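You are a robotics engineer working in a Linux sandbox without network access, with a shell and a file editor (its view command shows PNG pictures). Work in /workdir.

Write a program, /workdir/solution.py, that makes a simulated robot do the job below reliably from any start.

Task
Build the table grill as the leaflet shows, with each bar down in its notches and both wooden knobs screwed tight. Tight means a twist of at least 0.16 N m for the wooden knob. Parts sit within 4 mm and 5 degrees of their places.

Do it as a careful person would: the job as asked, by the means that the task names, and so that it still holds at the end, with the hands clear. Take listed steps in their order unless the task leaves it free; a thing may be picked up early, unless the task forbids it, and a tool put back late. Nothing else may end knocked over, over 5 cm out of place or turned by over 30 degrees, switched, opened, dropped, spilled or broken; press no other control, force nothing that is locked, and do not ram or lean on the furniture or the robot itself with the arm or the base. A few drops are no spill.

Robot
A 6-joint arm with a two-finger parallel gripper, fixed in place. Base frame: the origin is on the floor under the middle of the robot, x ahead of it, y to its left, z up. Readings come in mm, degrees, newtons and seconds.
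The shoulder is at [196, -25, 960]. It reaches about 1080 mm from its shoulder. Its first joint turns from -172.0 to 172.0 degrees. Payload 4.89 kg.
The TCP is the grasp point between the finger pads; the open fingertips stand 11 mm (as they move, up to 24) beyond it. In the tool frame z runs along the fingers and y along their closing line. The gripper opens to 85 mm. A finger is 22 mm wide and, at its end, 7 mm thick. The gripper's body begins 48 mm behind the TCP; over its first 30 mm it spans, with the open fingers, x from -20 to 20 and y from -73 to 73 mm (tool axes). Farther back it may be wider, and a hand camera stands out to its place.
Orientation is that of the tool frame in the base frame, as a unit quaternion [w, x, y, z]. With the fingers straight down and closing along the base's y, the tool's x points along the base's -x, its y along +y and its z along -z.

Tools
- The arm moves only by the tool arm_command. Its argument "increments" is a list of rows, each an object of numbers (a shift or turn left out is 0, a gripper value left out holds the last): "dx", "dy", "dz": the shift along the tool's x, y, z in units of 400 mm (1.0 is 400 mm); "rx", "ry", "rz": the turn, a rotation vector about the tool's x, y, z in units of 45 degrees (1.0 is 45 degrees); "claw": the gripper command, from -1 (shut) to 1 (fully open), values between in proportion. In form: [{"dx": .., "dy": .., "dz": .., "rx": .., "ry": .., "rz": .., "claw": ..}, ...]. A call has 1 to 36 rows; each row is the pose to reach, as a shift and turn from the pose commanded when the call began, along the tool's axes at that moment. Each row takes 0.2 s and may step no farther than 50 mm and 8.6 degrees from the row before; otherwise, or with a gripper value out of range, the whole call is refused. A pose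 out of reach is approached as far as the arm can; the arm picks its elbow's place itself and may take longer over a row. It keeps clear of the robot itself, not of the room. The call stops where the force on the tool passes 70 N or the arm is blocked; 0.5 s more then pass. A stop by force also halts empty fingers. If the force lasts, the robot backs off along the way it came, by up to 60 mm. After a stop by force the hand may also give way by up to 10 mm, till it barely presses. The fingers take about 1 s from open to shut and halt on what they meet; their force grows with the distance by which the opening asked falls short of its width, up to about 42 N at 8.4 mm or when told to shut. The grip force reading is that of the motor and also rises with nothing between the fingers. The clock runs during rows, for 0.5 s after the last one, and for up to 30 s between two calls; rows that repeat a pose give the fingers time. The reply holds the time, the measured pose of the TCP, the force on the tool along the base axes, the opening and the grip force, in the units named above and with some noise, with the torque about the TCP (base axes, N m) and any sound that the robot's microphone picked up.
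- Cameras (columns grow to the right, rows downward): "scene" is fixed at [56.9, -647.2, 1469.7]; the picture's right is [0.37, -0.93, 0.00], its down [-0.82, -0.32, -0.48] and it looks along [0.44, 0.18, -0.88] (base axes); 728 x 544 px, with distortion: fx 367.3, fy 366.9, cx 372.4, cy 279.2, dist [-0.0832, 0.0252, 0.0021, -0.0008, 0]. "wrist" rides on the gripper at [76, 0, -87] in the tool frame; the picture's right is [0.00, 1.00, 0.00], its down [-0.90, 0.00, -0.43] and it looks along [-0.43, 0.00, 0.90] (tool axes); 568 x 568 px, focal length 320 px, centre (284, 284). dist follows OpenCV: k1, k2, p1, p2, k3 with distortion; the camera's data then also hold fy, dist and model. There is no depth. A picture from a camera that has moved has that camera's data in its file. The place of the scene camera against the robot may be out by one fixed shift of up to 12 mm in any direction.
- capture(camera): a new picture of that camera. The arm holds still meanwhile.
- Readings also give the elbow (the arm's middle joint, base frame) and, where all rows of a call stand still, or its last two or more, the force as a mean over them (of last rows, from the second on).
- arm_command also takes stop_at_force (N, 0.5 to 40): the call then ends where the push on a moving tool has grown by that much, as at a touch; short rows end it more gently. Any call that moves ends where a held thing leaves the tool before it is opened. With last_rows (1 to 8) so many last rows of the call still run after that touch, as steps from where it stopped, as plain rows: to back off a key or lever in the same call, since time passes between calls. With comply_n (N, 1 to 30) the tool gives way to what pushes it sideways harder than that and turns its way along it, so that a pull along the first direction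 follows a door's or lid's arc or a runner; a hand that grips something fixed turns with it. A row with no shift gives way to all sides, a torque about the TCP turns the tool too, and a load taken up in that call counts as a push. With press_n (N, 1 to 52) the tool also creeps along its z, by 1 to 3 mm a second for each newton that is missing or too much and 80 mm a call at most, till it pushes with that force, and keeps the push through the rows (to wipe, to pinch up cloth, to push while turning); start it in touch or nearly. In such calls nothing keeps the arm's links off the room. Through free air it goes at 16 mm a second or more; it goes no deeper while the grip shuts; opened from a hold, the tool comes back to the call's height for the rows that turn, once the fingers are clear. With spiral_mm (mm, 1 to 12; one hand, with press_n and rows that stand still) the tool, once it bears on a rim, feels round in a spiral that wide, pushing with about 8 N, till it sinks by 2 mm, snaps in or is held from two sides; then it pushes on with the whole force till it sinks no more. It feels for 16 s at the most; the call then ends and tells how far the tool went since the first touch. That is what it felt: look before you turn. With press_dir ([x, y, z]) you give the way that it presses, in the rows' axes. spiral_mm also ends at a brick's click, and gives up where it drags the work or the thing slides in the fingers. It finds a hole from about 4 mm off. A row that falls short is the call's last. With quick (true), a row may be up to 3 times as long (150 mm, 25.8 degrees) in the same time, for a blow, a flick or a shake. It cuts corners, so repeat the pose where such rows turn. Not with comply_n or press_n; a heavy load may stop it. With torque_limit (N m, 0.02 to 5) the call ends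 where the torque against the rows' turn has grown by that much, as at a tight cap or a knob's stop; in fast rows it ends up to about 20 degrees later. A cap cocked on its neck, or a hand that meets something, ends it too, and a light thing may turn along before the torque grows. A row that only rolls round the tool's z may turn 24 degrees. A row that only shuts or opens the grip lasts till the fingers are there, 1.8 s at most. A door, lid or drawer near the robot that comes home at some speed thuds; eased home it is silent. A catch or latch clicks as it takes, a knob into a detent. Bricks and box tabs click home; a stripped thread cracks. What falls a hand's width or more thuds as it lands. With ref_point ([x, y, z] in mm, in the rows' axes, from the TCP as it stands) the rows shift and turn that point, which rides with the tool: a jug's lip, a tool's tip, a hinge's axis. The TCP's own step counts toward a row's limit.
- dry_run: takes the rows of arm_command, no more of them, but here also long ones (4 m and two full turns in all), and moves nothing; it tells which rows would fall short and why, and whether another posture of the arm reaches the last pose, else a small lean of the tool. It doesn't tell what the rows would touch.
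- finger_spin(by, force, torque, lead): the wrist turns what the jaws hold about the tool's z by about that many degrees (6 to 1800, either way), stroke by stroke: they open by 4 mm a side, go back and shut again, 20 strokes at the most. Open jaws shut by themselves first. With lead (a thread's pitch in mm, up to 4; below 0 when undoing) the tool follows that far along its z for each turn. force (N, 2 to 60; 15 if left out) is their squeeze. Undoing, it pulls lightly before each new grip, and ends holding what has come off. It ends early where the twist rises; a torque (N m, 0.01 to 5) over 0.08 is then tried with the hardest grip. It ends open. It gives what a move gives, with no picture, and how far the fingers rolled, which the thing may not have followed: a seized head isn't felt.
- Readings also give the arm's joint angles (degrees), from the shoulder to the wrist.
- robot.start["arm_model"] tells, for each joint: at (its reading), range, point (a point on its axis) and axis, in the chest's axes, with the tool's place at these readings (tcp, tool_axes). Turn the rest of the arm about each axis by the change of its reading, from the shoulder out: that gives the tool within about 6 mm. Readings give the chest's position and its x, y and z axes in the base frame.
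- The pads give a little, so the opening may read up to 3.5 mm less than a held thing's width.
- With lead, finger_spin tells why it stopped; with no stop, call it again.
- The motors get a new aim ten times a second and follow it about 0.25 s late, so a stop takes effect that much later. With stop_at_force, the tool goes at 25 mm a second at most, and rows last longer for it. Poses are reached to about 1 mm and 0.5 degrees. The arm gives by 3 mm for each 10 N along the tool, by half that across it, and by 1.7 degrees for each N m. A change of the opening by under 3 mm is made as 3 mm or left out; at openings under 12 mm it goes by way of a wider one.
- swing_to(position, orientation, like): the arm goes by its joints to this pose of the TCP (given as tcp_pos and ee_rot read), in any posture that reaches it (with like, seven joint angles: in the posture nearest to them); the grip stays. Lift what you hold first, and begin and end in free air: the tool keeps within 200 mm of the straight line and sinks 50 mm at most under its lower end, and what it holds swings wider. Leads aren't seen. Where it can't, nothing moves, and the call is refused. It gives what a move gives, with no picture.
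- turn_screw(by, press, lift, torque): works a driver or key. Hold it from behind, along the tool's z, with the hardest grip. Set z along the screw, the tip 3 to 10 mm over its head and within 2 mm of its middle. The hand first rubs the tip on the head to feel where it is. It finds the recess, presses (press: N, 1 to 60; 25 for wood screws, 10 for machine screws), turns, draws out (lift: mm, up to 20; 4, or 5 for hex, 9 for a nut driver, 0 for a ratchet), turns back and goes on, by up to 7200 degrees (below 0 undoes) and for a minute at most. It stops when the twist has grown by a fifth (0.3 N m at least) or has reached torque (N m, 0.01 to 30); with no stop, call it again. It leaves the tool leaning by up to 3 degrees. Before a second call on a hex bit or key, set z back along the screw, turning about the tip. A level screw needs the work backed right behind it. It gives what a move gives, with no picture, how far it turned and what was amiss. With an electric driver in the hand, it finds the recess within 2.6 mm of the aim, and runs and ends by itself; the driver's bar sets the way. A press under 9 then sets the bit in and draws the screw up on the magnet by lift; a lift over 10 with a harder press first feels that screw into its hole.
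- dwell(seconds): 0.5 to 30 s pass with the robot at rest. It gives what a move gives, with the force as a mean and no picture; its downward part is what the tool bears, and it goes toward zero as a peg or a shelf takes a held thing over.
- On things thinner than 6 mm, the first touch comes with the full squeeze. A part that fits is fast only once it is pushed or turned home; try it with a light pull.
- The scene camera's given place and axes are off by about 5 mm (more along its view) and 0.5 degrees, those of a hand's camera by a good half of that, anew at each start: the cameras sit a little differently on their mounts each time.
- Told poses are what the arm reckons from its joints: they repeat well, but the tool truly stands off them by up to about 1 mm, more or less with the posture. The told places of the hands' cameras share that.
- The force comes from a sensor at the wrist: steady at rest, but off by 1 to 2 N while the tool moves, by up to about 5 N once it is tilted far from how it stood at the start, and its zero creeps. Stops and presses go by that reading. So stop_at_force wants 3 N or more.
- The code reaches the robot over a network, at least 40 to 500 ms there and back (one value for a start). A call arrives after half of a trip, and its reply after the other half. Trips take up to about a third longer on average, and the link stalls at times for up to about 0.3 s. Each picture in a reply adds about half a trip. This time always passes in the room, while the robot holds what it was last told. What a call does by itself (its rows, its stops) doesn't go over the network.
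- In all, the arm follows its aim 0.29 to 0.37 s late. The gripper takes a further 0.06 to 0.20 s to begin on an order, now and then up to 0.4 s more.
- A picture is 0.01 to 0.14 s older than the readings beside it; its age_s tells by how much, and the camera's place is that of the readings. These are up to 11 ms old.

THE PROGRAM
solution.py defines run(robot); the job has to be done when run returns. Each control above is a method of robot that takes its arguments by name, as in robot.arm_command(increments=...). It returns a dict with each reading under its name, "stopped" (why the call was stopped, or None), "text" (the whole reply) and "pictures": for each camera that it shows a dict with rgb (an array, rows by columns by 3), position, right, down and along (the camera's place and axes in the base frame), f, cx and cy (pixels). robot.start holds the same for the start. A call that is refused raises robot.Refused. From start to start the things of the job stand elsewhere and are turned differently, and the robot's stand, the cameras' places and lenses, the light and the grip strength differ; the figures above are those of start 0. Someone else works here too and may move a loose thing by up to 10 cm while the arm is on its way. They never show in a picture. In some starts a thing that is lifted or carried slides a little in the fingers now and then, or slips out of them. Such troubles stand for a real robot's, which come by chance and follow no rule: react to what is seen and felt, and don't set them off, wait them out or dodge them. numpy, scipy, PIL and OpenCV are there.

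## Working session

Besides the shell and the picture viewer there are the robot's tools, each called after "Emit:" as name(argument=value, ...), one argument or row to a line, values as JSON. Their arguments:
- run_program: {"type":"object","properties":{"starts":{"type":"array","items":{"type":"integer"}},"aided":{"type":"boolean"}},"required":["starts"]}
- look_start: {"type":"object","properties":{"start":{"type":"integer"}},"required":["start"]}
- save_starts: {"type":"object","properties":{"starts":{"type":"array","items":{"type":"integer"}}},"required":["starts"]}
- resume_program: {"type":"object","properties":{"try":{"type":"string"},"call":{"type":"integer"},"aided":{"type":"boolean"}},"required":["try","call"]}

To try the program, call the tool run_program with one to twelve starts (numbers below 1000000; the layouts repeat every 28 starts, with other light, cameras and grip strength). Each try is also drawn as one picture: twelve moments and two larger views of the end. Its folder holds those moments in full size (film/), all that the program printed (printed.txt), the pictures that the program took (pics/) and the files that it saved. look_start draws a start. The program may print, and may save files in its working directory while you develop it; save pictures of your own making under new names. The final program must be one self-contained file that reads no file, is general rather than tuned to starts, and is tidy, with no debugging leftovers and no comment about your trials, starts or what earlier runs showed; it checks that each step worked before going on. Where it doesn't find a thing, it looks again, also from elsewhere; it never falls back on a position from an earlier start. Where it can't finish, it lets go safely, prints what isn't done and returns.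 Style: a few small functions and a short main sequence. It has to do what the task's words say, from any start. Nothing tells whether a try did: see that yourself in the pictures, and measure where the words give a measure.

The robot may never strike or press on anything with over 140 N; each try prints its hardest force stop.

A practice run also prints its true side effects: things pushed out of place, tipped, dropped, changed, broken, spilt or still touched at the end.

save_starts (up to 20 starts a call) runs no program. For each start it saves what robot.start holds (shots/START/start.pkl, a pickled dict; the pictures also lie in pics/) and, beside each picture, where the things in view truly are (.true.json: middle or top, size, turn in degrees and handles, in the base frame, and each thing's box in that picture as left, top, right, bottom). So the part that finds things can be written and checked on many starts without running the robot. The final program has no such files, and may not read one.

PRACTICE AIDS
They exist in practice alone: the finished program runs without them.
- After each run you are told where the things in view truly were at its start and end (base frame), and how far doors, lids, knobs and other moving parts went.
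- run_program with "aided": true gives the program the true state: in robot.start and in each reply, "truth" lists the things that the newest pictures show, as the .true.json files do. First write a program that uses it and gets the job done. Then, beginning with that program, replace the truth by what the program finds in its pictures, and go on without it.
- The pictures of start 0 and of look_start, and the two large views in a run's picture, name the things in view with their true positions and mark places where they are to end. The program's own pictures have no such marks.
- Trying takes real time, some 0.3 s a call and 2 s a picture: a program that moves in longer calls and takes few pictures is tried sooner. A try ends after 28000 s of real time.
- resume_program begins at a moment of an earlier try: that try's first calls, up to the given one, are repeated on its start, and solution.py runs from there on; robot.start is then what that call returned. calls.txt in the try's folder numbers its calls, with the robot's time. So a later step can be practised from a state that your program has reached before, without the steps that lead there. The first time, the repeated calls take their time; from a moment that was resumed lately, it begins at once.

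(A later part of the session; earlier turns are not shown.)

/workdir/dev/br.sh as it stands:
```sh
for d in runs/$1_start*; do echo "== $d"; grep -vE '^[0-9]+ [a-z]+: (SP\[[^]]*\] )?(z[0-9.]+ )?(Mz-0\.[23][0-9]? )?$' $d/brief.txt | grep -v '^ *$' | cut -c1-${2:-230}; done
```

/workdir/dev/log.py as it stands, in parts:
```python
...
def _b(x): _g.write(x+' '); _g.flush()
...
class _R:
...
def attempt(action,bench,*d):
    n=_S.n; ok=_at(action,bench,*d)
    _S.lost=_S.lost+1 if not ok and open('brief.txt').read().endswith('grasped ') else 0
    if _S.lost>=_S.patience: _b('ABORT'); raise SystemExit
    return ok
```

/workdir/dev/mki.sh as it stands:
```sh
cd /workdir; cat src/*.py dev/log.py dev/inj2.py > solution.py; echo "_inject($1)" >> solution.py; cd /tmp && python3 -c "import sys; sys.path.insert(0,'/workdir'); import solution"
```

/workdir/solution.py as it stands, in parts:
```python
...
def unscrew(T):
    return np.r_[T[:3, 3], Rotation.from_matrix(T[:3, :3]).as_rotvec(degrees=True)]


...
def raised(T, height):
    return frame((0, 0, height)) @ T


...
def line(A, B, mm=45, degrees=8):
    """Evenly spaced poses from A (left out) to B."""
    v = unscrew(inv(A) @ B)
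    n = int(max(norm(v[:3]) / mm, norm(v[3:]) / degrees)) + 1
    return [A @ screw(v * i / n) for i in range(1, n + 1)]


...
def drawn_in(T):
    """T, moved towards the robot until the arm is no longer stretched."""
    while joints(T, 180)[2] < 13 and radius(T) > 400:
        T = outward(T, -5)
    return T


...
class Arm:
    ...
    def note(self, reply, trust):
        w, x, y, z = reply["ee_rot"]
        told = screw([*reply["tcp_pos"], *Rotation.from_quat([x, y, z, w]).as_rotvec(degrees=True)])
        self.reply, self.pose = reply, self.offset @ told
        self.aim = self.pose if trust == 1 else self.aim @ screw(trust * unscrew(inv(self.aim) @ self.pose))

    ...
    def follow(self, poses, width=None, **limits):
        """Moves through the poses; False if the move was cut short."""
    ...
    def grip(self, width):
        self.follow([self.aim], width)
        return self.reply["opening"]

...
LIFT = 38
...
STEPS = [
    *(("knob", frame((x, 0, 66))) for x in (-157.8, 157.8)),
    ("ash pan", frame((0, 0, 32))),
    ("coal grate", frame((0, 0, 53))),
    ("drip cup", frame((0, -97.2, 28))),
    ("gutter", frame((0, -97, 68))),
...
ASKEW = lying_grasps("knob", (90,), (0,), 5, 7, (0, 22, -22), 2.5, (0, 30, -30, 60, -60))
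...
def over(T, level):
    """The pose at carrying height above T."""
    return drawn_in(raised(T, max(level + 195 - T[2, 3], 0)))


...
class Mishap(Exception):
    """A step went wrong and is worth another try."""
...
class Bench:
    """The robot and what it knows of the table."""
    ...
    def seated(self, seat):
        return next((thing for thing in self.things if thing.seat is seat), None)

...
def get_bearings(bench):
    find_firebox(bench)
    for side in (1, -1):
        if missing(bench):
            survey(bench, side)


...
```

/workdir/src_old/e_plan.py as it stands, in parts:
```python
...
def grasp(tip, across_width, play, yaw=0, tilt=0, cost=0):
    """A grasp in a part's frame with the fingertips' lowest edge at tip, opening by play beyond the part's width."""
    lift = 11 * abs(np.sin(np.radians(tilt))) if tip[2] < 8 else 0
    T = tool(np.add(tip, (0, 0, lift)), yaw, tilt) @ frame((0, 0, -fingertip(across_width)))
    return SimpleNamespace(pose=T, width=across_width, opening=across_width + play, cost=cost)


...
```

Emit:
run_program(
  starts=[1038,1040],
  aided=true,
)

```text
start 1038: the program ran to its end; ended at 1188 s after 373 calls; force stops 0; side effects: none; picture: runs/061_start1038/film.png
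truly, at the start (base frame, mm): grill firebox middle [880.0, 50.0, 793.0], turned -90.0 degrees; ash pan middle [772.0, 366.0, 759.0], turned 90.0 degrees; coal grate middle [995.0, 420.0, 760.0], turned -14.0 degrees; notched comb middle [685.0, 45.0, 781.0], turned -94.0 degrees; notched comb middle [723.0, 43.0, 781.0], turned -94.0 degrees; grill bar middle [931.0, -174.0, 791.0], turned -94.0 degrees; grill bar middle [928.0, -212.0, 791.0], turned -94.0 degrees; grill bar middle [926.0, -250.0, 791.0], turned -94.0 degrees; grill bar middle [924.0, -288.0, 791.0], turned -94.0 degrees; grill bar middle [921.0, -326.0, 791.0], turned -94.0 degrees; grill bar middle [919.0, -363.0, 791.0], turned -94.0 degrees; drip cup middle [762.0, -178.0, 765.0], turned 147.0 degrees; fat gutter middle [669.0, -231.0, 759.0], turned -87.0 degrees; wooden knob middle [780.0, -328.0, 766.0], turned 27.0 degrees; wooden knob middle [804.0, -458.0, 766.0], turned -60.0 degrees; comb stand middle [704.0, 44.0, 758.0], turned -94.0 degrees
truly, at the end (base frame, mm): grill firebox middle [880.0, 50.0, 793.0], turned -90.0 degrees; ash pan middle [905.0, 50.0, 791.0], turned 90.0 degrees; coal grate middle [905.0, 50.0, 813.0], turned 90.0 degrees; notched comb middle [955.0, 50.0, 839.0], turned -90.0 degrees; notched comb middle [855.0, 49.0, 834.0], turned -90.0 degrees; grill bar middle [903.0, 145.0, 853.0], turned -90.0 degrees; grill bar middle [904.0, 107.0, 853.0], turned -90.0 degrees; grill bar middle [904.0, 69.0, 853.0], turned -90.0 degrees; grill bar middle [904.0, 31.0, 853.0], turned -90.0 degrees; grill bar middle [904.0, -7.0, 853.0], turned -90.0 degrees; grill bar middle [904.0, -45.0, 853.0], turned 90.0 degrees; drip cup middle [808.0, 50.0, 793.0],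 turned 169.0 degrees; fat gutter middle [808.0, 50.0, 827.0], turned -90.0 degrees; wooden knob middle [904.0, 208.0, 839.0], turned 135.0 degrees; wooden knob middle [905.0, -108.0, 839.0], turned -103.0 degrees; comb stand middle [704.0, 44.0, 758.0], turned -94.0 degrees
The grill is built.

start 1040: the program ran to its end; ended at 1123 s after 380 calls; force stops 0; side effects: none; picture: runs/061_start1040/film.png
truly, at the start (base frame, mm): grill firebox middle [771.0, 219.0, 793.0], turned 76.0 degrees; ash pan middle [607.0, 540.0, 759.0], turned -89.0 degrees; coal grate middle [823.0, 543.0, 760.0], turned -165.0 degrees; notched comb middle [546.0, 277.0, 781.0], turned -105.0 degrees; notched comb middle [583.0, 267.0, 781.0], turned -105.0 degrees; grill bar middle [792.0, -33.0, 791.0], turned -85.0 degrees; grill bar middle [795.0, -70.0, 791.0], turned -85.0 degrees; grill bar middle [798.0, -108.0, 791.0], turned -85.0 degrees; grill bar middle [801.0, -146.0, 791.0], turned -85.0 degrees; grill bar middle [805.0, -184.0, 791.0], turned -85.0 degrees; grill bar middle [808.0, -222.0, 791.0], turned -85.0 degrees; drip cup middle [594.0, -140.0, 765.0], turned 176.0 degrees; fat gutter middle [524.0, -59.0, 759.0], turned 84.0 degrees; wooden knob middle [604.0, -38.0, 766.0], turned -138.0 degrees; wooden knob middle [599.0, -213.0, 766.0], turned 131.0 degrees
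truly, at the end (base frame, mm): grill firebox middle [771.0, 218.0, 793.0], turned 76.0 degrees; ash pan middle [747.0, 224.0, 791.0], turned -104.0 degrees; coal grate middle [748.0, 225.0, 813.0], turned -104.0 degrees; notched comb middle [698.0, 237.0, 839.0], turned -104.0 degrees; notched comb middle [796.0, 212.0, 834.0], turned -104.0 degrees; grill bar middle [725.0, 132.0, 853.0], turned -104.0 degrees; grill bar middle [734.0, 169.0, 853.0], turned -104.0 degrees; grill bar middle [743.0, 206.0, 853.0], turned -104.0 degrees; grill bar middle [752.0, 243.0, 853.0], turned -104.0 degrees; grill bar middle [762.0, 279.0, 853.0], turned -104.0 degrees; grill bar middle [771.0, 316.0, 853.0], turned -104.0 degrees; fat gutter middle [842.0, 201.0, 827.0], turned -104.0 degrees; wooden knob middle [708.0, 71.0, 839.0], turned -141.0 degrees; wooden knob middle [786.0, 378.0, 839.0], turned -157.0 degrees; comb stand middle [565.0, 272.0, 758.0], turned -105.0 degrees; leaflet middle [1067.0, 134.0, 883.0], turned -90.0 degrees
The grill is built.
```

```bash
cd /workdir && sh dev/br.sh 061 | grep -v 'bar: z3[0-9.]* HOP *$'; python dev/chk.py 061
```

```text
== runs/061_start1038
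SURVEY 
209 bar:  DETOUR COST100 z101.8 
288 bar: [297 in row 7: the held thing left the too 896,-249,842] z49.1 HOP 
299 bar: TUM[0.4,1.1,-0.9],tilt40/39 z102.3 
END 373 t1188 cpu172
== runs/061_start1040
SURVEY 
152 gutter: H81/86(0,0,-1,0,0,0) z70.2 
360 bar: T(2,1,4;-0) z102.4 
END 380 t1123 cpu140
061_start1038  pan 0.5/0/0  gra 0.5/0/0  cup 0.8/0/0  gut 0.9/0/0  com 1.0/0/0  kno 0.4/0/0  bar 1.1/0/3
061_start1040  pan 0.2/0/0  gra 1.2/0/0  cup 1.0/0/0  gut 0.9/0/0  com 1.1/0/0  kno 1.0/0/0  bar 1.0/0/3
```

```bash
cd /workdir && cat > dev/inj3.py <<'E'

# ---- dev: take each knob askew first
_fp=fresh_picks; _sd=set_down
def fresh_picks(b,t,obs,grasps=None):
    k=getattr(t,'k',0)
    if t.name=='knob' and k<2 and not grasps:
        i=(int(abs(b.box.pose[0,3]))+2*k+b.things.index(t))%5
        r=_fp(b,t,obs,ASKEW[6*i:6*i+6])
        if r: _b(f'ASK{i}'); return r
    return _fp(b,t,obs,grasps)
def set_down(b,p):
    b.held.k=getattr(b.held,'k',0)+1; _b(f'w{b.arm.reply["opening"]}'); return _sd(b,p)
STEPS[:]=STEPS[:2]
E
cat src/*.py dev/log.py dev/inj3.py > solution.py; cd /tmp && python3 -c "import sys; sys.path.insert(0,'/workdir'); import solution"
```

```text
(no output)
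```

Emit:
run_program(
  starts=[2,9,18],
  aided=true,
)

```text
start 2: the program ran to its end; ended at 902 s after 187 calls; force stops 0; side effects: none; picture: runs/062_start2/film.png
truly, at the start (base frame, mm): grill firebox middle [880.0, 50.0, 793.0], turned -90.0 degrees; ash pan middle [772.0, 366.0, 759.0], turned 90.0 degrees; coal grate middle [995.0, 420.0, 760.0], turned -14.0 degrees; notched comb middle [685.0, 45.0, 781.0], turned -94.0 degrees; notched comb middle [723.0, 43.0, 781.0], turned -94.0 degrees; grill bar middle [931.0, -174.0, 791.0], turned -94.0 degrees; grill bar middle [928.0, -212.0, 791.0], turned -94.0 degrees; grill bar middle [926.0, -250.0, 791.0], turned -94.0 degrees; grill bar middle [924.0, -288.0, 791.0], turned -94.0 degrees; grill bar middle [921.0, -326.0, 791.0], turned -94.0 degrees; grill bar middle [919.0, -363.0, 791.0], turned -94.0 degrees; drip cup middle [762.0, -178.0, 765.0], turned 147.0 degrees; fat gutter middle [669.0, -231.0, 759.0], turned -87.0 degrees; wooden knob middle [780.0, -328.0, 766.0], turned 27.0 degrees; wooden knob middle [804.0, -458.0, 766.0], turned -60.0 degrees
truly, at the end (base frame, mm): grill firebox middle [880.0, 51.0, 793.0], turned -90.0 degrees; ash pan middle [772.0, 366.0, 759.0], turned 90.0 degrees; coal grate middle [995.0, 420.0, 760.0], turned -14.0 degrees; notched comb middle [685.0, 45.0, 781.0], turned -94.0 degrees; notched comb middle [723.0, 43.0, 781.0], turned -94.0 degrees; grill bar middle [931.0, -174.0, 791.0], turned -94.0 degrees; grill bar middle [928.0, -212.0, 791.0], turned -94.0 degrees; grill bar middle [926.0, -250.0, 791.0], turned -94.0 degrees; grill bar middle [924.0, -288.0, 791.0], turned -94.0 degrees; grill bar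 middle [921.0, -326.0, 791.0], turned -94.0 degrees; grill bar middle [919.0, -363.0, 791.0], turned -94.0 degrees; drip cup middle [762.0, -178.0, 765.0], turned 147.0 degrees; fat gutter middle [668.0, -231.0, 759.0], turned -87.0 degrees; wooden knob middle [903.0, 209.0, 839.0], turned -98.0 degrees; wooden knob middle [905.0, -107.0, 839.0], turned -92.0 degrees; comb stand middle [704.0, 44.0, 758.0], turned -94.0 degrees
Setback: the hand was stopped, or lost its load, as it rose
The grill is built.

start 9: the program ran to its end; ended at 849 s after 171 calls; force stops 0; side effects: none; picture: runs/062_start9/film.png
truly, at the start (base frame, mm): grill firebox middle [838.0, 168.0, 793.0], turned -97.0 degrees; ash pan middle [661.0, 493.0, 759.0], turned -86.0 degrees; coal grate middle [893.0, 523.0, 760.0], turned 79.0 degrees; notched comb middle [572.0, 142.0, 781.0], turned -88.0 degrees; notched comb middle [610.0, 143.0, 781.0], turned -88.0 degrees; grill bar middle [822.0, -82.0, 791.0], turned -78.0 degrees; grill bar middle [830.0, -120.0, 791.0], turned -78.0 degrees; grill bar middle [838.0, -157.0, 791.0], turned -78.0 degrees; grill bar middle [846.0, -194.0, 791.0], turned -78.0 degrees; grill bar middle [853.0, -231.0, 791.0], turned -78.0 degrees; grill bar middle [861.0, -268.0, 791.0], turned -78.0 degrees; drip cup middle [661.0, 24.0, 765.0], turned 1.0 degrees; fat gutter middle [586.0, -179.0, 759.0], turned -86.0 degrees; wooden knob middle [682.0, -328.0, 766.0], turned 108.0 degrees; wooden knob middle [802.0, -384.0, 766.0], turned -2.0 degrees
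truly, at the end (base frame, mm): grill firebox middle [838.0, 168.0, 793.0], turned -97.0 degrees; ash pan middle [661.0, 493.0, 759.0], turned -86.0 degrees; coal grate middle [893.0, 523.0, 760.0], turned 79.0 degrees; notched comb middle [572.0, 142.0, 781.0], turned -88.0 degrees; notched comb middle [610.0, 143.0, 781.0], turned -88.0 degrees; grill bar middle [822.0, -82.0, 791.0], turned -78.0 degrees; grill bar middle [830.0, -120.0, 791.0], turned -78.0 degrees; grill bar middle [838.0, -157.0, 791.0], turned -78.0 degrees; grill bar middle [846.0, -194.0, 791.0], turned -78.0 degrees; grill bar middle [853.0, -231.0, 791.0], turned -78.0 degrees; grill bar middle [861.0, -268.0, 791.0], turned -78.0 degrees; drip cup middle [661.0, 24.0, 765.0], turned 1.0 degrees; fat gutter middle [586.0, -179.0, 759.0], turned -86.0 degrees; wooden knob middle [881.0, 322.0, 839.0], turned -165.0 degrees; wooden knob middle [843.0, 9.0, 839.0], turned -118.0 degrees; leaflet middle [1113.0, 174.0, 883.0], turned -89.0 degrees
The grill is built.

start 18: the program ran to its end; ended at 963 s after 191 calls; force stops 0; side effects: none; picture: runs/062_start18/film.png
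truly, at the start (base frame, mm): grill firebox middle [946.0, 160.0, 793.0], turned -101.0 degrees; ash pan middle [726.0, 498.0, 759.0], turned -85.0 degrees; coal grate middle [955.0, 520.0, 760.0], turned 123.0 degrees; notched comb middle [697.0, 145.0, 781.0], turned -106.0 degrees; notched comb middle [733.0, 135.0, 781.0], turned -106.0 degrees; grill bar middle [918.0, -74.0, 791.0], turned -90.0 degrees; grill bar middle [918.0, -112.0, 791.0], turned -90.0 degrees; grill bar middle [918.0, -150.0, 791.0], turned -90.0 degrees; grill bar middle [918.0, -188.0, 791.0], turned -90.0 degrees; grill bar middle [918.0, -226.0, 791.0], turned -90.0 degrees; grill bar middle [918.0, -264.0, 791.0], turned -90.0 degrees; drip cup middle [766.0, -53.0, 765.0], turned -84.0 degrees; fat gutter middle [677.0, -126.0, 759.0], turned -87.0 degrees; wooden knob middle [771.0, -125.0, 766.0], turned -54.0 degrees; wooden knob middle [765.0, -234.0, 766.0], turned 87.0 degrees; comb stand middle [715.0, 140.0, 758.0], turned -106.0 degrees
truly, at the end (base frame, mm): grill firebox middle [886.0, 145.0, 793.0], turned -84.0 degrees; ash pan middle [726.0, 498.0, 759.0], turned -85.0 degrees; coal grate middle [955.0, 520.0, 760.0], turned 123.0 degrees; notched comb middle [697.0, 145.0, 781.0], turned -106.0 degrees; notched comb middle [733.0, 135.0, 781.0], turned -106.0 degrees; grill bar middle [918.0, -74.0, 791.0], turned -90.0 degrees; grill bar middle [918.0, -112.0, 791.0], turned -90.0 degrees; grill bar middle [918.0, -150.0, 791.0], turned -90.0 degrees; grill bar middle [918.0, -188.0, 791.0], turned -90.0 degrees; grill bar middle [918.0, -226.0, 791.0], turned -90.0 degrees; grill bar middle [918.0, -264.0, 791.0], turned -90.0 degrees; drip cup middle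 [766.0, -53.0, 765.0], turned -84.0 degrees; fat gutter middle [677.0, -126.0, 759.0], turned -87.0 degrees; wooden knob middle [892.0, 304.0, 839.0], turned 158.0 degrees; wooden knob middle [928.0, -10.0, 839.0], turned -130.0 degrees; comb stand middle [715.0, 140.0, 758.0], turned -106.0 degrees
Setback: the knob has moved
The grill is built.
```

```bash
cd /workdir; sh dev/br.sh 062 420; cat src_v58/*.py > solution.py
```

```text
== runs/062_start18
SURVEY 
28 knob: DRAG ASK1 DETOUR ASK1 COST100 !!45 the knob has moved 
45 knob: TUM[-0.7,0.4,0.4],tilt90/91 ASK1 DETOUR ASK1 COST100 w50.0 SETDOWN z16.4 
63 knob: TUM[-0.1,-0.5,0.3],tilt90/92 ASK3 DETOUR ASK3 COST100 w33.3 SETDOWN z16.0 
81 knob: TUM[-0.8,-0.5,0.9],tilt90/90 z74.6 Mz-0.3 
119 knob: ASK1 DETOUR ASK1 COST100 w50.0 SETDOWN z15.9 
134 knob: TUM[-0.5,-0.7,1.1],tilt90/92 ASK3 DETOUR ASK3 COST100 w34.3 SETDOWN z15.5 
152 knob: TUM[-0.8,-0.6,0.5],tilt90/90 z74.5 Mz-0.28 
END 191 t962 cpu211
== runs/062_start2
SURVEY 
28 knob: ASK2 DETOUR ASK2 COST100 w49.7 SETDOWN z16.0 
42 knob: TUM[-1.7,-0.5,-1.1],tilt90/92 ASK4 DETOUR ASK4 COST100 [55 in row 7: the held thing left the too 768,-311,932] !!55 the hand was stopped, or lost its load, as it rose 
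55 knob: TUM[-1.1,-0.5,-0.6],tilt115/117 TUM[-1.3,-0.7,-1.2],tilt115/117 ASK4 DETOUR ASK4 COST100 w33.6 SETDOWN z15.9 
79 knob: TUM[-1.5,-0.5,-0.9],tilt90/90 T(2,-1,-3;-0) H76/80(0,0,-5,0,-2,0) z73.5 Mz-0.28 
117 knob: ASK0 DETOUR ASK0 COST100 w44.9 SETDOWN z15.9 
131 knob: TUM[-2.1,0.1,-1.6],tilt90/90 ASK2 DETOUR ASK2 COST100 w49.7 SETDOWN z16.0 
149 knob: TUM[-1.7,-0.3,-1.],tilt90/88 T(-3,-2,2;2) SLID73/81(1,0,-1,0,-2,0) z73.7 Mz-0.28 
END 187 t902 cpu206
== runs/062_start9
SURVEY 
28 knob: ASK2 DETOUR ASK2 COST100 w49.6 SETDOWN z15.8 
42 knob: TUM[0.8,-1.4,-0.1],tilt90/89 ASK4 DETOUR ASK4 COST100 w32.8 SETDOWN z16.0 
60 knob: TUM[1.4,-1.2,0.1],tilt90/91 z74.1 Mz-0.22 
97 knob: ASK0 DETOUR ASK0 COST100 w44.8 SETDOWN z16.1 
111 knob: TUM[0.9,-0.9,-0.5],tilt90/90 ASK2 DETOUR ASK2 COST100 w49.6 SETDOWN z17.0 
129 knob: TUM[1.7,-1.1,0.1],tilt90/90 z74.1 Mz-0.24 
END 171 t849 cpu175
```

```bash
cd /workdir && rm -rf src_v62 && cp -r src src_v62 && sh dev/mki.sh '{"knob":2,"drip cup":2,"gutter":2},[0,1,2,3,4,5],0.15' && tail -3 solution.py
```

```text
    except SystemExit: print('aborted')
    finally: _b(f'\nEND {_S.n} t{_S.t:.0f} cpu{_time.process_time():.0f}\n')
_inject({"knob":2,"drip cup":2,"gutter":2},[0,1,2,3,4,5],0.15)
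```

Emit:
run_program(
  starts=[3,8],
  aided=true,
)

```text
start 3: the program ran to its end; ended at 766 s after 198 calls; force stops 0; side effects: none; picture: runs/063_start3/film.png
truly, at the start (base frame, mm): grill firebox middle [859.0, 146.0, 793.0], turned -85.0 degrees; ash pan middle [721.0, 452.0, 759.0], turned -89.0 degrees; coal grate middle [902.0, 507.0, 760.0], turned -91.0 degrees; notched comb middle [621.0, 182.0, 781.0], turned -89.0 degrees; notched comb middle [659.0, 183.0, 781.0], turned -89.0 degrees; grill bar middle [856.0, -82.0, 791.0], turned -89.0 degrees; grill bar middle [857.0, -120.0, 791.0], turned -89.0 degrees; grill bar middle [858.0, -158.0, 791.0], turned -89.0 degrees; grill bar middle [859.0, -196.0, 791.0], turned -89.0 degrees; grill bar middle [860.0, -234.0, 791.0], turned -89.0 degrees; grill bar middle [861.0, -272.0, 791.0], turned -89.0 degrees; drip cup middle [812.0, -364.0, 765.0], turned 44.0 degrees; fat gutter middle [639.0, -153.0, 759.0], turned -96.0 degrees; wooden knob middle [727.0, -326.0, 766.0], turned -14.0 degrees; wooden knob middle [708.0, -98.0, 766.0], turned 115.0 degrees
truly, at the end (base frame, mm): grill firebox middle [859.0, 146.0, 793.0], turned -85.0 degrees; ash pan middle [721.0, 452.0, 759.0], turned -89.0 degrees; coal grate middle [902.0, 507.0, 760.0], turned -91.0 degrees; notched comb middle [621.0, 182.0, 781.0], turned -89.0 degrees; notched comb middle [659.0, 183.0, 781.0], turned -89.0 degrees; grill bar middle [856.0, -82.0, 791.0], turned -89.0 degrees; grill bar middle [857.0, -120.0, 791.0], turned -89.0 degrees; grill bar middle [858.0, -158.0, 791.0], turned -89.0 degrees; grill bar middle [859.0, -196.0, 791.0], turned -89.0 degrees; grill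 bar middle [860.0, -234.0, 791.0], turned -89.0 degrees; grill bar middle [861.0, -272.0, 791.0], turned -89.0 degrees; drip cup middle [812.0, -364.0, 765.0], turned 44.0 degrees; fat gutter middle [639.0, -153.0, 759.0], turned -96.0 degrees; wooden knob middle [869.0, 306.0, 839.0], turned 126.0 degrees; comb stand middle [640.0, 182.0, 758.0], turned -89.0 degrees
Setback: the hand was stopped, or lost its load, on its way
Setback: the hand was stopped, or lost its load, on its way
Setback: the hand was stopped, or lost its load, on its way
Setback: no knob could be found and grasped
aborted

start 8: the program ran to its end; ended at 634 s after 218 calls; force stops 0; side effects: grill knob0 on the floor; picture: runs/063_start8/film.png
truly, at the start (base frame, mm): grill firebox middle [846.0, 207.0, 793.0], turned -99.0 degrees; ash pan middle [637.0, 521.0, 759.0], turned -96.0 degrees; coal grate middle [800.0, 545.0, 760.0], turned -88.0 degrees; notched comb middle [608.0, 203.0, 781.0], turned -94.0 degrees; notched comb middle [646.0, 201.0, 781.0], turned -94.0 degrees; grill bar middle [877.0, -57.0, 791.0], turned -93.0 degrees; grill bar middle [875.0, -95.0, 791.0], turned -93.0 degrees; grill bar middle [873.0, -133.0, 791.0], turned -93.0 degrees; grill bar middle [871.0, -171.0, 791.0], turned -93.0 degrees; grill bar middle [869.0, -209.0, 791.0], turned -93.0 degrees; grill bar middle [867.0, -247.0, 791.0], turned -93.0 degrees; drip cup middle [667.0, -284.0, 765.0], turned 149.0 degrees; fat gutter middle [595.0, -120.0, 759.0], turned -90.0 degrees; wooden knob middle [640.0, 31.0, 766.0], turned 141.0 degrees; wooden knob middle [712.0, -174.0, 766.0], turned 82.0 degrees
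truly, at the end (base frame, mm): grill firebox middle [845.0, 200.0, 793.0], turned -94.0 degrees; ash pan middle [637.0, 521.0, 759.0], turned -96.0 degrees; coal grate middle [800.0, 545.0, 760.0], turned -88.0 degrees; notched comb middle [608.0, 203.0, 781.0], turned -94.0 degrees; notched comb middle [646.0, 201.0, 781.0], turned -94.0 degrees; grill bar middle [878.0, -57.0, 791.0], turned -93.0 degrees; grill bar middle [876.0, -95.0, 791.0], turned -93.0 degrees; grill bar middle [873.0, -133.0, 791.0], turned -93.0 degrees; grill bar middle [871.0, -171.0, 791.0], turned -93.0 degrees; grill bar middle [869.0, -209.0, 791.0], turned -93.0 degrees; grill bar middle [867.0, -247.0, 791.0], turned -93.0 degrees; drip cup middle [667.0, -284.0, 765.0], turned 149.0 degrees; fat gutter middle [595.0, -120.0, 759.0], turned -90.0 degrees; wooden knob middle [772.0, -71.0, 766.0], turned 38.0 degrees; comb stand middle [627.0, 202.0, 758.0], turned -94.0 degrees
Setback: the hand was stopped, or lost its load, on its way
Setback: the hand was stopped, or lost its load, on its way
Setback: the hand was stopped, or lost its load, on its way
Setback: no knob could be found and grasped
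aborted
```

```bash
cd /workdir; sh dev/br.sh 063 420; cat dev/pk.py; cat dev/drops.py | head -30
```

```text
== runs/063_start3
SURVEY 
28 knob: DETOUR SETDOWN z15.9 
42 knob: TUM[0.6,-0.4,-1.1],tilt90/90 DROP60 !!60 the hand was stopped, or lost its load, on its way 
60 knob: TUM[0.7,-0.2,-1.1],tilt77/77 [74 heard: thud] DROP78 !!78 the hand was stopped, or lost its load, on its way 
78 knob: TUM[0.7,0.1,-1.1],tilt90/90 TUM[0.5,-0.2,-0.7],tilt90/92 DETOUR SETDOWN z15.1 
102 knob: TUM[0.7,0.,-0.8],tilt90/90 SLID54/71(1,0,2,0,4,0) SP[-1.4,3.4,-8.7] z70.7 Mz-0.3 
141 knob: [151 heard: thud] DROP155 !!155 the hand was stopped, or lost its load, on its way 
155 knob: TUM unseen SEEK TUM TUM !!198 no knob could be found and grasped ABORT 
END 198 t765 cpu193
== runs/063_start8
SURVEY 
28 knob: DRAG DRAG [60 heard: thud] [61 heard: thud, thud, thud] DROP64 !!64 the hand was stopped, or lost its load, on its way 
64 knob: TUM unseen SEEK TUM TUM DROP120 !!120 the hand was stopped, or lost its load, on its way 
120 knob: TUM[-1.,-0.6,-0.4],tilt78/77 TUM[-0.5,-1.,-0.2],tilt78/80 DETOUR COST100 SETDOWN z16.2 
145 knob: TUM[0.4,-0.9,-0.2],tilt90/89 [159 heard: thud] DROP163 !!163 the hand was stopped, or lost its load, on its way 
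163 knob: TUM[-0.,-0.4,0.],tilt90/91 TUM[0.2,-0.9,-0.1],tilt90/89 DETOUR TUM unseen SEEK TUM TUM !!218 no knob could be found and grasped ABORT 
END 218 t634 cpu249
# tiles of wrist pictures: pk.py run call call ...
import sys,glob,json,cv2,numpy as np
def caps(run):
    c=[int(l.split()[0]) for l in open(f'/workdir/runs/{run}/calls.txt') if 'capture' in l]
    fs=sorted(glob.glob(f'/workdir/runs/{run}/pics/*_wrist.json'),key=lambda f:int(f.split('/')[-1].split('_')[0]))[1:]
    return dict(zip(c,fs))
def tile(f,txt,n=400):
    im=cv2.resize(cv2.imread(f[:-5]+'.png'),(n,n),interpolation=cv2.INTER_AREA); cv2.putText(im,txt,(5,18),0,.6,(0,255,255),2); return im
if __name__=='__main__':
    T=[]; run=None
    for a in sys.argv[1:]:
        if 'start' in a: run=a; M=caps(run); continue
        k=min(c for c in M if c>=int(a)); T.append(tile(M[k],f'{run[9:]} {k}',420))
    T+=[T[0]*0]*(-len(T)%3)
    cv2.imwrite('/workdir/t.png',np.vstack([np.hstack(T[i:i+3]) for i in range(0,len(T),3)]))
def _run(robot):
    b=Bench(robot); get_bearings(b); arm=b.arm; rng=np.random.default_rng(int(abs(b.box.pose[0,3])*1000)); out=[]
    for name in ('drip cup','knob','gutter','comb','bar','bar','comb'):
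        try:
            free_hand(b); L=in_order(b,name)
            if not L: continue
            t=L[0] if name!='bar' or not any(o[0]=='bar' for o in out) else max(L,key=lambda t:norm((t.pose-out[-1][1])[:2,3]))
            if not sight(b,t): continue
            G=[g for g in GRASPS[name] if g.cost<SHALLOW][:18]
            if name=='bar':
                draw_out(b,t,{g:(0,) for g in G}); b.rise(); sight(b,t)
            W=ways(name,[t.pose],b.obstacles(t),b.level,G)
            if not W: continue
            g,T,_=best_way(W,W); grab(b,t,g,T); h=rng.uniform(40,150)
            P=raised(arm.aim,h)@frame(pitch=rng.uniform(-5,5),roll=rng.uniform(-8,8)); arm.move(P)
            arm.follow([raised(P,20),raised(P,40)],g.width+20); b.held=None; t.pose=t.source; b.rise()
            ks=[]
            for turn in (0,-80,80): b.look_at(t.source,turn); ks.append(_S.n)
            tr=_truth(name,t.source); _b(f'\n{name} h{h:.0f} {ks} '+_true(name,t.source)); out.append((name,t.source,ks,b.things.index(t))); b.things.remove(t)
            _pickle.dump(out,open('drops.pkl','wb'))
        except Mishap: pass
```

View /workdir/runs/063_start3/film.png

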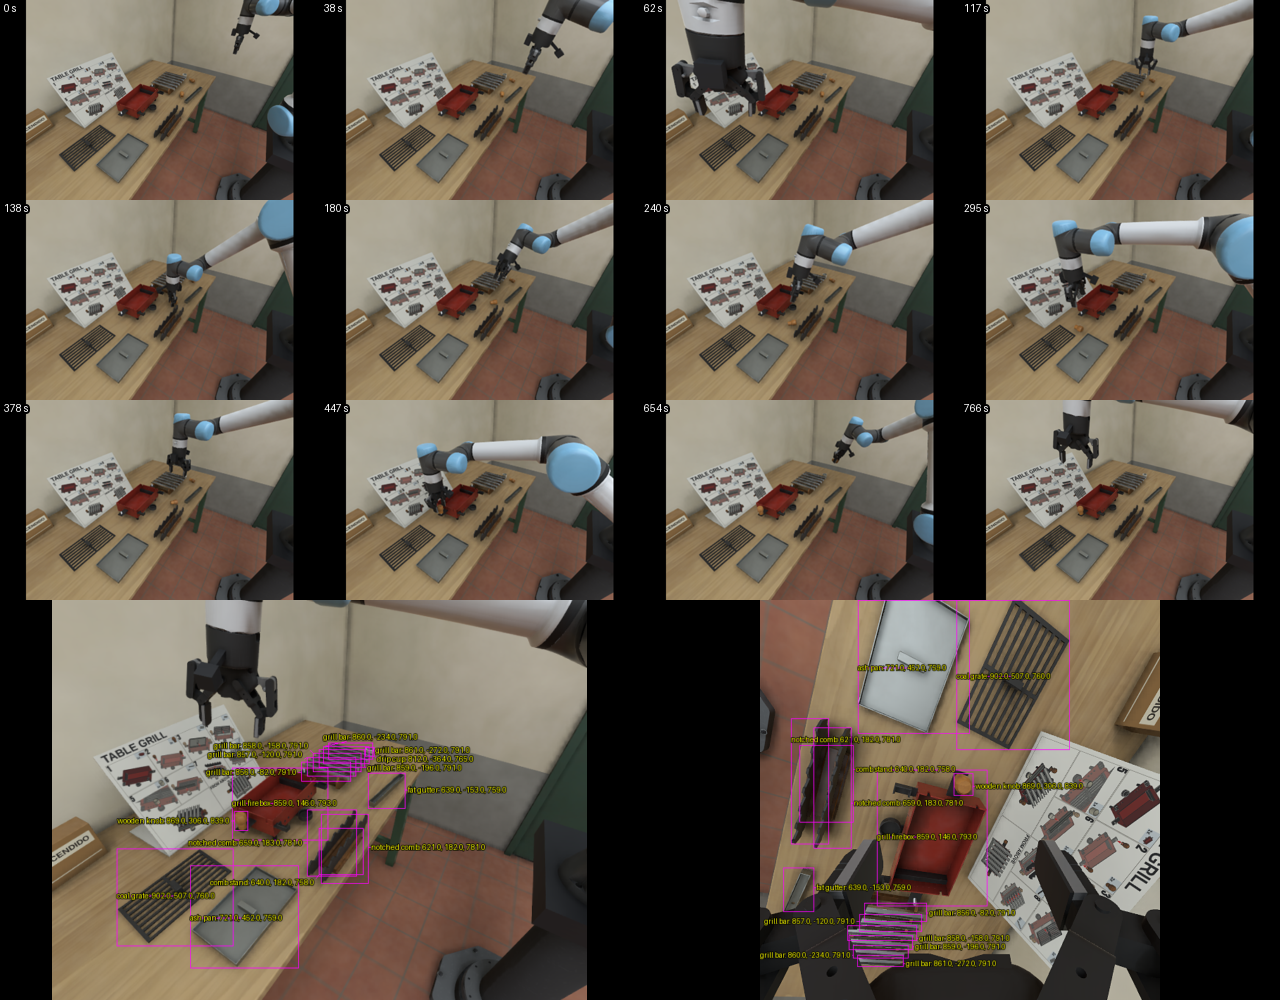

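```bash
cd /workdir && for r in $(seq 40 58) 61 62; do cat runs/0${r}_start*/printed.txt 2>/dev/null; done | sort | uniq -c | sort -rn | head -20; for r in $(seq 40 58) 61 62; do ls -d runs/0${r}_start* 2>/dev/null; done | wc -l; grep -h "left the too" runs/0[3-5][0-8]_start*/brief.txt runs/0[34]9_start*/brief.txt runs/06[12]*/brief.txt | grep -v DROP | sed -E 's/^[0-9]+ ([a-z]+):.*in row ([0-9]+): the held thing left the too[l ]*([-0-9,]+).*/\1 row\2 \3/' | cut -c1-60 | sort | head -70; head -c 600 runs/058_start1040/calls.txt
```

```text
     97 The grill is built.
     23 Setback: the hand was stopped, or lost its load, as it rose
     16 Setback: no comb could be found and grasped
     15 Setback: on purpose
     10 Setback: the knob has moved
      8 Setback: the jaws missed the comb
      7 Setback: the knob is out of reach
      7 Setback: no knob could be found and grasped
      6 Setback: the coal grate didn't go into its seat
      5 aborted
      5 Setback: no coal grate could be found and grasped
      4 Traceback (most recent call last):
      4 Setback: the jaws missed the coal grate
      4 Setback: the hand was stopped, or lost its load, on its way
      4 Setback: the firebox has moved
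      4 Setback: the drip cup has moved
      4 Not built in: coal grate, drip cup, gutter, comb, comb, bar, bar, bar, bar, bar, bar
      4 KeyError: 'ee_rot'
      4   File "solution.py", line 927, in find_firebox
      4   File "solution.py", line 880, in look
117
bar row7 896,-249,842
bar row7 945,-164,843
comb row1 637,367,777
comb row1 741,-136,797
comb row5 638,359,835
comb row5 644,356,793
comb row6 637,358,795
comb row6 639,358,794
comb row6 643,356,794
comb row6 645,357,795
comb row6 752,-143,862
comb row7 648,356,794
comb row8 574,107,946
comb row8 689,124,944
cup row8 670,-346,946
grate row8 1100,-147,944
grate row8 864,559,946
gutter row6 601,-123,876
gutter row6 685,-171,887
gutter row8 660,-219,946
knob row7 768,-311,932
knob row8 707,-28,947
knob row8 723,-48,946
pan row6 757,353,946
1 3.3 s arm_command
2 3.4 s capture
3 8.0 s arm_command
4 8.0 s capture
5 11.8 s arm_command
6 11.9 s capture
7 15.7 s arm_command
8 15.7 s capture
9 18.3 s arm_command
10 18.4 s capture
11 35.8 s arm_command
12 35.9 s capture
13 40.0 s arm_command
14 40.1 s capture
15 42.5 s arm_command
16 42.6 s capture
17 44.9 s arm_command
18 45.0 s capture
19 47.4 s arm_command
20 47.5 s capture
21 50.0 s arm_command
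22 50.0 s capture
23 52.4 s arm_command
24 52.5 s capture
25 54.7 s arm_command
26 54.9 s capture
27 57.0 s arm_command
28 57.1 s capture
29 88.4 s arm_command
30 93.6 s arm_command
31 93.6 s
```

```bash
cd /workdir && cat > dev/inj4.py <<'E'

# ---- dev: let go on the way up.  _inject({name: which picks}, steps)
def _inject(WHICH, steps=None):
    global take
    old = take; count = {}; state = SimpleNamespace(on=False)
    if steps: STEPS[:] = [STEPS[i] for i in steps]
    rise = Bench.rise
    def take(b, t, g, T):
        if not hasattr(t, 'no'): t.no = count[t.name] = count.get(t.name, -1) + 1; t.drops = WHICH.get(t.name, ()).count(t.no)
        state.on = t.drops > 0 and t.pose[2, 2] > -2
        try: old(b, t, g, T)
        finally: state.on = False
    def cut(b):
        if not state.on or not b.held: return rise(b)
        arm, t = b.arm, b.held; t.drops -= 1; rng = np.random.default_rng(int(abs(t.pose[0, 3]) * 1000))
        start, top = arm.aim, over(arm.aim, b.level); clear = drawn_in(raised(start, min(LIFT, top[2, 3] - start[2, 3])))
        poses = [*line(start, clear, 10), *line(clear, top), top]; k = int(rng.integers(4, len(poses)))
        rows = [dict(zip(("dx", "dy", "dz", "rx", "ry", "rz"), (unscrew(inv(arm.aim) @ T) / np.repeat([400, 45], 3)).tolist()), claw=-1 if i < k else (t.grasp.width + 8) / 42.5 - 1) for i, T in enumerate(poses + [top])]
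        arm.note(b.robot.arm_command(increments=rows), 1); arm.follow([arm.aim] * 2, min(t.grasp.width + 25, 85)); arm.grip(0); _b(f'DROP{_S.n}h{poses[k][2,3]-start[2,3]:.0f}')
        raise Mishap('.')
    Bench.rise = cut
_S.patience=2
def run(robot):
    try:
        b = Bench(_R(robot)); get_bearings(b)
        for name, seat in STEPS:
            try:
                for k in range(12):
                    attempt(build_in, b, name, seat)
                    if b.seated(seat) and b.seated(seat).checked: break
                else: _b('GAVEUP'); raise SystemExit
            except SystemExit:
                _S.lost = 0
                if name in ('comb', 'bar'): break
    finally: _b(f'\nEND {_S.n} t{_S.t:.0f} cpu{_time.process_time():.0f}\n')
import builtins as _bi
def print(*a, **k): k and _bi.print(*a, **k)
E
cat > dev/mk4.sh <<'E'
cd /workdir; cat src/*.py dev/log.py dev/inj4.py > solution.py; echo "_inject($1)" >> solution.py; cd /tmp && python3 -c "import sys; sys.path.insert(0,'/workdir'); import solution"
E
sh dev/mk4.sh '{"knob":[0,1],"ash pan":[0],"coal grate":[0],"drip cup":[0],"gutter":[0],"comb":[0,1],"bar":[0,3]}'
```

```text
(no output)
```

Emit:
run_program(
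  starts=[5,11],
  aided=true,
)

```text
start 5: the program ran to its end; ended at 1932 s after 615 calls; force stops 0; side effects: grill knob0 on the floor; grill comb1 was dropped, not set down; grill coal grate was dropped, not set down; grill gutter was dropped, not set down; picture: runs/064_start5/film.png
truly, at the start (base frame, mm): grill firebox middle [789.0, 195.0, 793.0], turned -91.0 degrees; ash pan middle [704.0, 575.0, 759.0], turned 78.0 degrees; coal grate middle [896.0, 568.0, 760.0], turned -75.0 degrees; notched comb middle [597.0, 247.0, 781.0], turned -77.0 degrees; notched comb middle [634.0, 255.0, 781.0], turned -77.0 degrees; grill bar middle [908.0, -69.0, 791.0], turned -93.0 degrees; grill bar middle [906.0, -107.0, 791.0], turned -93.0 degrees; grill bar middle [904.0, -145.0, 791.0], turned -93.0 degrees; grill bar middle [902.0, -183.0, 791.0], turned -93.0 degrees; grill bar middle [900.0, -221.0, 791.0], turned -93.0 degrees; grill bar middle [899.0, -259.0, 791.0], turned -93.0 degrees; drip cup middle [926.0, 99.0, 765.0], turned 86.0 degrees; fat gutter middle [629.0, -63.0, 759.0], turned -108.0 degrees; wooden knob middle [596.0, -244.0, 766.0], turned 130.0 degrees; wooden knob middle [680.0, -219.0, 766.0], turned 161.0 degrees
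truly, at the end (base frame, mm): grill firebox middle [787.0, 195.0, 793.0], turned -89.0 degrees; ash pan middle [811.0, 195.0, 791.0], turned 91.0 degrees; coal grate middle [812.0, 195.0, 813.0], turned -89.0 degrees; notched comb middle [861.0, 195.0, 839.0], turned 91.0 degrees; notched comb middle [762.0, 194.0, 834.0], turned 91.0 degrees; grill bar middle [811.0, 289.0, 853.0], turned -90.0 degrees; grill bar middle [811.0, 251.0, 853.0], turned -90.0 degrees; grill bar middle [812.0, 213.0, 853.0], turned -90.0 degrees; grill bar middle [812.0, 175.0, 853.0], turned -90.0 degrees; grill bar middle [811.0, 137.0, 853.0], turned -90.0 degrees; grill bar middle [813.0, 99.0, 853.0], turned -90.0 degrees; drip cup middle [715.0, 194.0, 793.0], turned 83.0 degrees; fat gutter middle [715.0, 193.0, 827.0], turned 91.0 degrees; wooden knob middle [810.0, 353.0, 839.0], turned -68.0 degrees; comb stand middle [616.0, 251.0, 758.0], turned -77.0 degrees; leaflet middle [1077.0, 193.0, 883.0], turned -90.0 degrees

start 11: the program ran to its end; ended at 1733 s after 453 calls; force stops 0; side effects: none; picture: runs/064_start11/film.png
truly, at the start (base frame, mm): grill firebox middle [829.0, 157.0, 793.0], turned -89.0 degrees; ash pan middle [698.0, 515.0, 759.0], turned -85.0 degrees; coal grate middle [915.0, 489.0, 760.0], turned 64.0 degrees; notched comb middle [652.0, 55.0, 781.0], turned -79.0 degrees; notched comb middle [689.0, 62.0, 781.0], turned -79.0 degrees; grill bar middle [919.0, -91.0, 791.0], turned -105.0 degrees; grill bar middle [909.0, -128.0, 791.0], turned -105.0 degrees; grill bar middle [898.0, -164.0, 791.0], turned -105.0 degrees; grill bar middle [888.0, -201.0, 791.0], turned -105.0 degrees; grill bar middle [878.0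, -237.0, 791.0], turned -105.0 degrees; grill bar middle [868.0, -274.0, 791.0], turned -105.0 degrees; drip cup middle [736.0, -193.0, 765.0], turned 169.0 degrees; fat gutter middle [629.0, -209.0, 759.0], turned 93.0 degrees; wooden knob middle [855.0, -361.0, 766.0], turned -159.0 degrees
truly, at the end (base frame, mm): grill firebox middle [827.0, 156.0, 793.0], turned -89.0 degrees; ash pan middle [853.0, 156.0, 791.0], turned -89.0 degrees; coal grate middle [854.0, 156.0, 813.0], turned 91.0 degrees; notched comb middle [672.0, 59.0, 773.0], turned -79.0 degrees; notched comb middle [664.0, 54.0, 769.0], turned -79.0 degrees; grill bar middle [919.0, -91.0, 791.0], turned -105.0 degrees; grill bar middle [909.0, -128.0, 791.0], turned -105.0 degrees; grill bar middle [898.0, -164.0, 791.0], turned -105.0 degrees; grill bar middle [888.0, -201.0, 791.0], turned -105.0 degrees; grill bar middle [878.0, -237.0, 791.0], turned -105.0 degrees; grill bar middle [868.0, -274.0, 791.0], turned -105.0 degrees; drip cup middle [755.0, 155.0, 793.0], turned -168.0 degrees; fat gutter middle [755.0, 155.0, 827.0], turned -89.0 degrees; wooden knob middle [850.0, 314.0, 839.0], turned -24.0 degrees; wooden knob middle [854.0, -2.0, 839.0], turned -50.0 degrees; comb stand middle [667.0, 58.0, 758.0], turned -79.0 degrees
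```

```bash
cd /workdir; cat src_v62/*.py > solution.py; sh dev/br.sh 064 300 | grep -v 'bar: z3[0-9.]* HOP *$'
```

```text
== runs/064_start11
SURVEY 
28 knob: DETOUR DROP39h82 !!39 . 
39 knob: TUM[-0.4,1.,-0.9],tilt90/94 DETOUR DETOUR [54 heard: thud] DROP56h170 !!56 . 
56 knob: DETOUR COST100 SETDOWN z23.6 
70 knob: TUM[-1.4,1.1,-0.1],tilt90/93 T(0,-1,1;3) SLID57/65(0,0,-3,0,3,0) z73.9 Mz-0.27 
107 knob: TUM[-0.5,0.3,-1.2],tilt77/77 TUM[-1.,0.4,-0.2],tilt77/78 DETOUR COST100 SETDOWN z19.9 
131 knob: TUM[-0.6,0.3,-0.6],tilt78/78 z73.6 Mz-0.27 
169 pan: [178 heard: thud] DROP180h167 !!180 . 
180 pan: TUM[-0.7,0.2,0.8],tilt0/1 SLID79/88(0,0,-1,0,-1,0) z32.8 
203 grate: [212 in row 5: the held thing left the too 908,480,855] DROP214h163 !!214 . 
214 grate: TUM[-0.6,0.7,-0.4],tilt0/1 !!226 the jaws missed the coal grate 
226 grate: TUM[-1.1,0.8,-0.9],tilt0/1 T(15,0,10;62) SP[1.0,-0.4,-36.0] T(7,0,11;16) SP[1.6,0.1,-17.5] SITS71/27 z62.2 
262 cup: [271 heard: thud] DROP273h119 !!273 . 
273 cup: TUM[-1.3,0.,-1.4],tilt0/2 z28.5 
296 gutter: DROP307h81 !!307 . 
307 gutter: TUM[-0.7,0.5,-1.],tilt0/1 z68.2 
331 comb: [340 heard: thud] DROP342h139 !!342 . 
342 comb: TUM[-1.,0.5,-0.1],tilt55/54 DETOUR COST100 DROP359h81 !!359 . 
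359 comb: TUM unseen SEEK TUM TUM TUM[-0.2,0.6,-0.2],tilt90/89 DETOUR !!408 no comb could be found and grasped 
408 comb: TUM unseen SEEK TUM TUM DETOUR !!453 no comb could be found and grasped ABORT 
END 453 t1732 cpu561
== runs/064_start5
SURVEY 
28 knob: DROP39h81 !!39 . 
39 knob: TUM[0.4,0.,0.2],tilt90/90 z74.5 Mz-0.29 
76 knob: [86 heard: thud, thud, thud, thud] DROP87h124 !!87 . 
87 knob: TUM unseen SEEK TUM TUM !!130 no knob could be found and grasped 
130 knob: TUM unseen SEEK TUM TUM !!173 no knob could be found and grasped ABORT 
173 pan: [182 heard: thud] DROP184h167 !!184 . 
184 pan: TUM[-0.6,-0.9,1.1],tilt0/1 z32.0 
207 grate: [216 heard: thud] DROP218h162 !!218 . 
218 grate: TUM[0.6,-0.,-0.],tilt0/1 z52.7 
241 cup: [250 heard: thud] DROP252h160 !!252 . 
252 cup: TUM[0.7,-0.7,0.],tilt0/1 z28.1 
275 gutter: [284 heard: thud] DROP286h168 !!286 . 
286 gutter: TUM[1.,-0.2,-0.5],tilt0/2 z67.9 
311 comb: [320 heard: thud] DROP322h139 !!322 . 
322 comb: TUM[0.5,-1.1,-0.],tilt0/1 z59.4 
346 comb: DROP357h105 !!357 . 
357 comb: TUM[0.7,-1.,0.3],tilt90/87 DETOUR HAUL 
370 comb: TUM[0.4,-0.2,0.3],tilt90/91 DETOUR COST100 SETDOWN z55.7 
390 comb: TUM[0.3,0.1,0.7],tilt90/88 COST90 T(0,0,12;0) SLID65/81(0,0,8,0,-1,0) SP[-2.7,1.6,-1.3] z63.0 
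427 bar: DROP438h69 !!438 . 
438 bar: TUM[0.9,-0.5,0.2],tilt0/1 z101.6 
532 bar: DROP543h70 !!543 . 
543 bar: TUM[0.3,0.2,0.2],tilt0/1 z101.0 
END 615 t1932 cpu473
```

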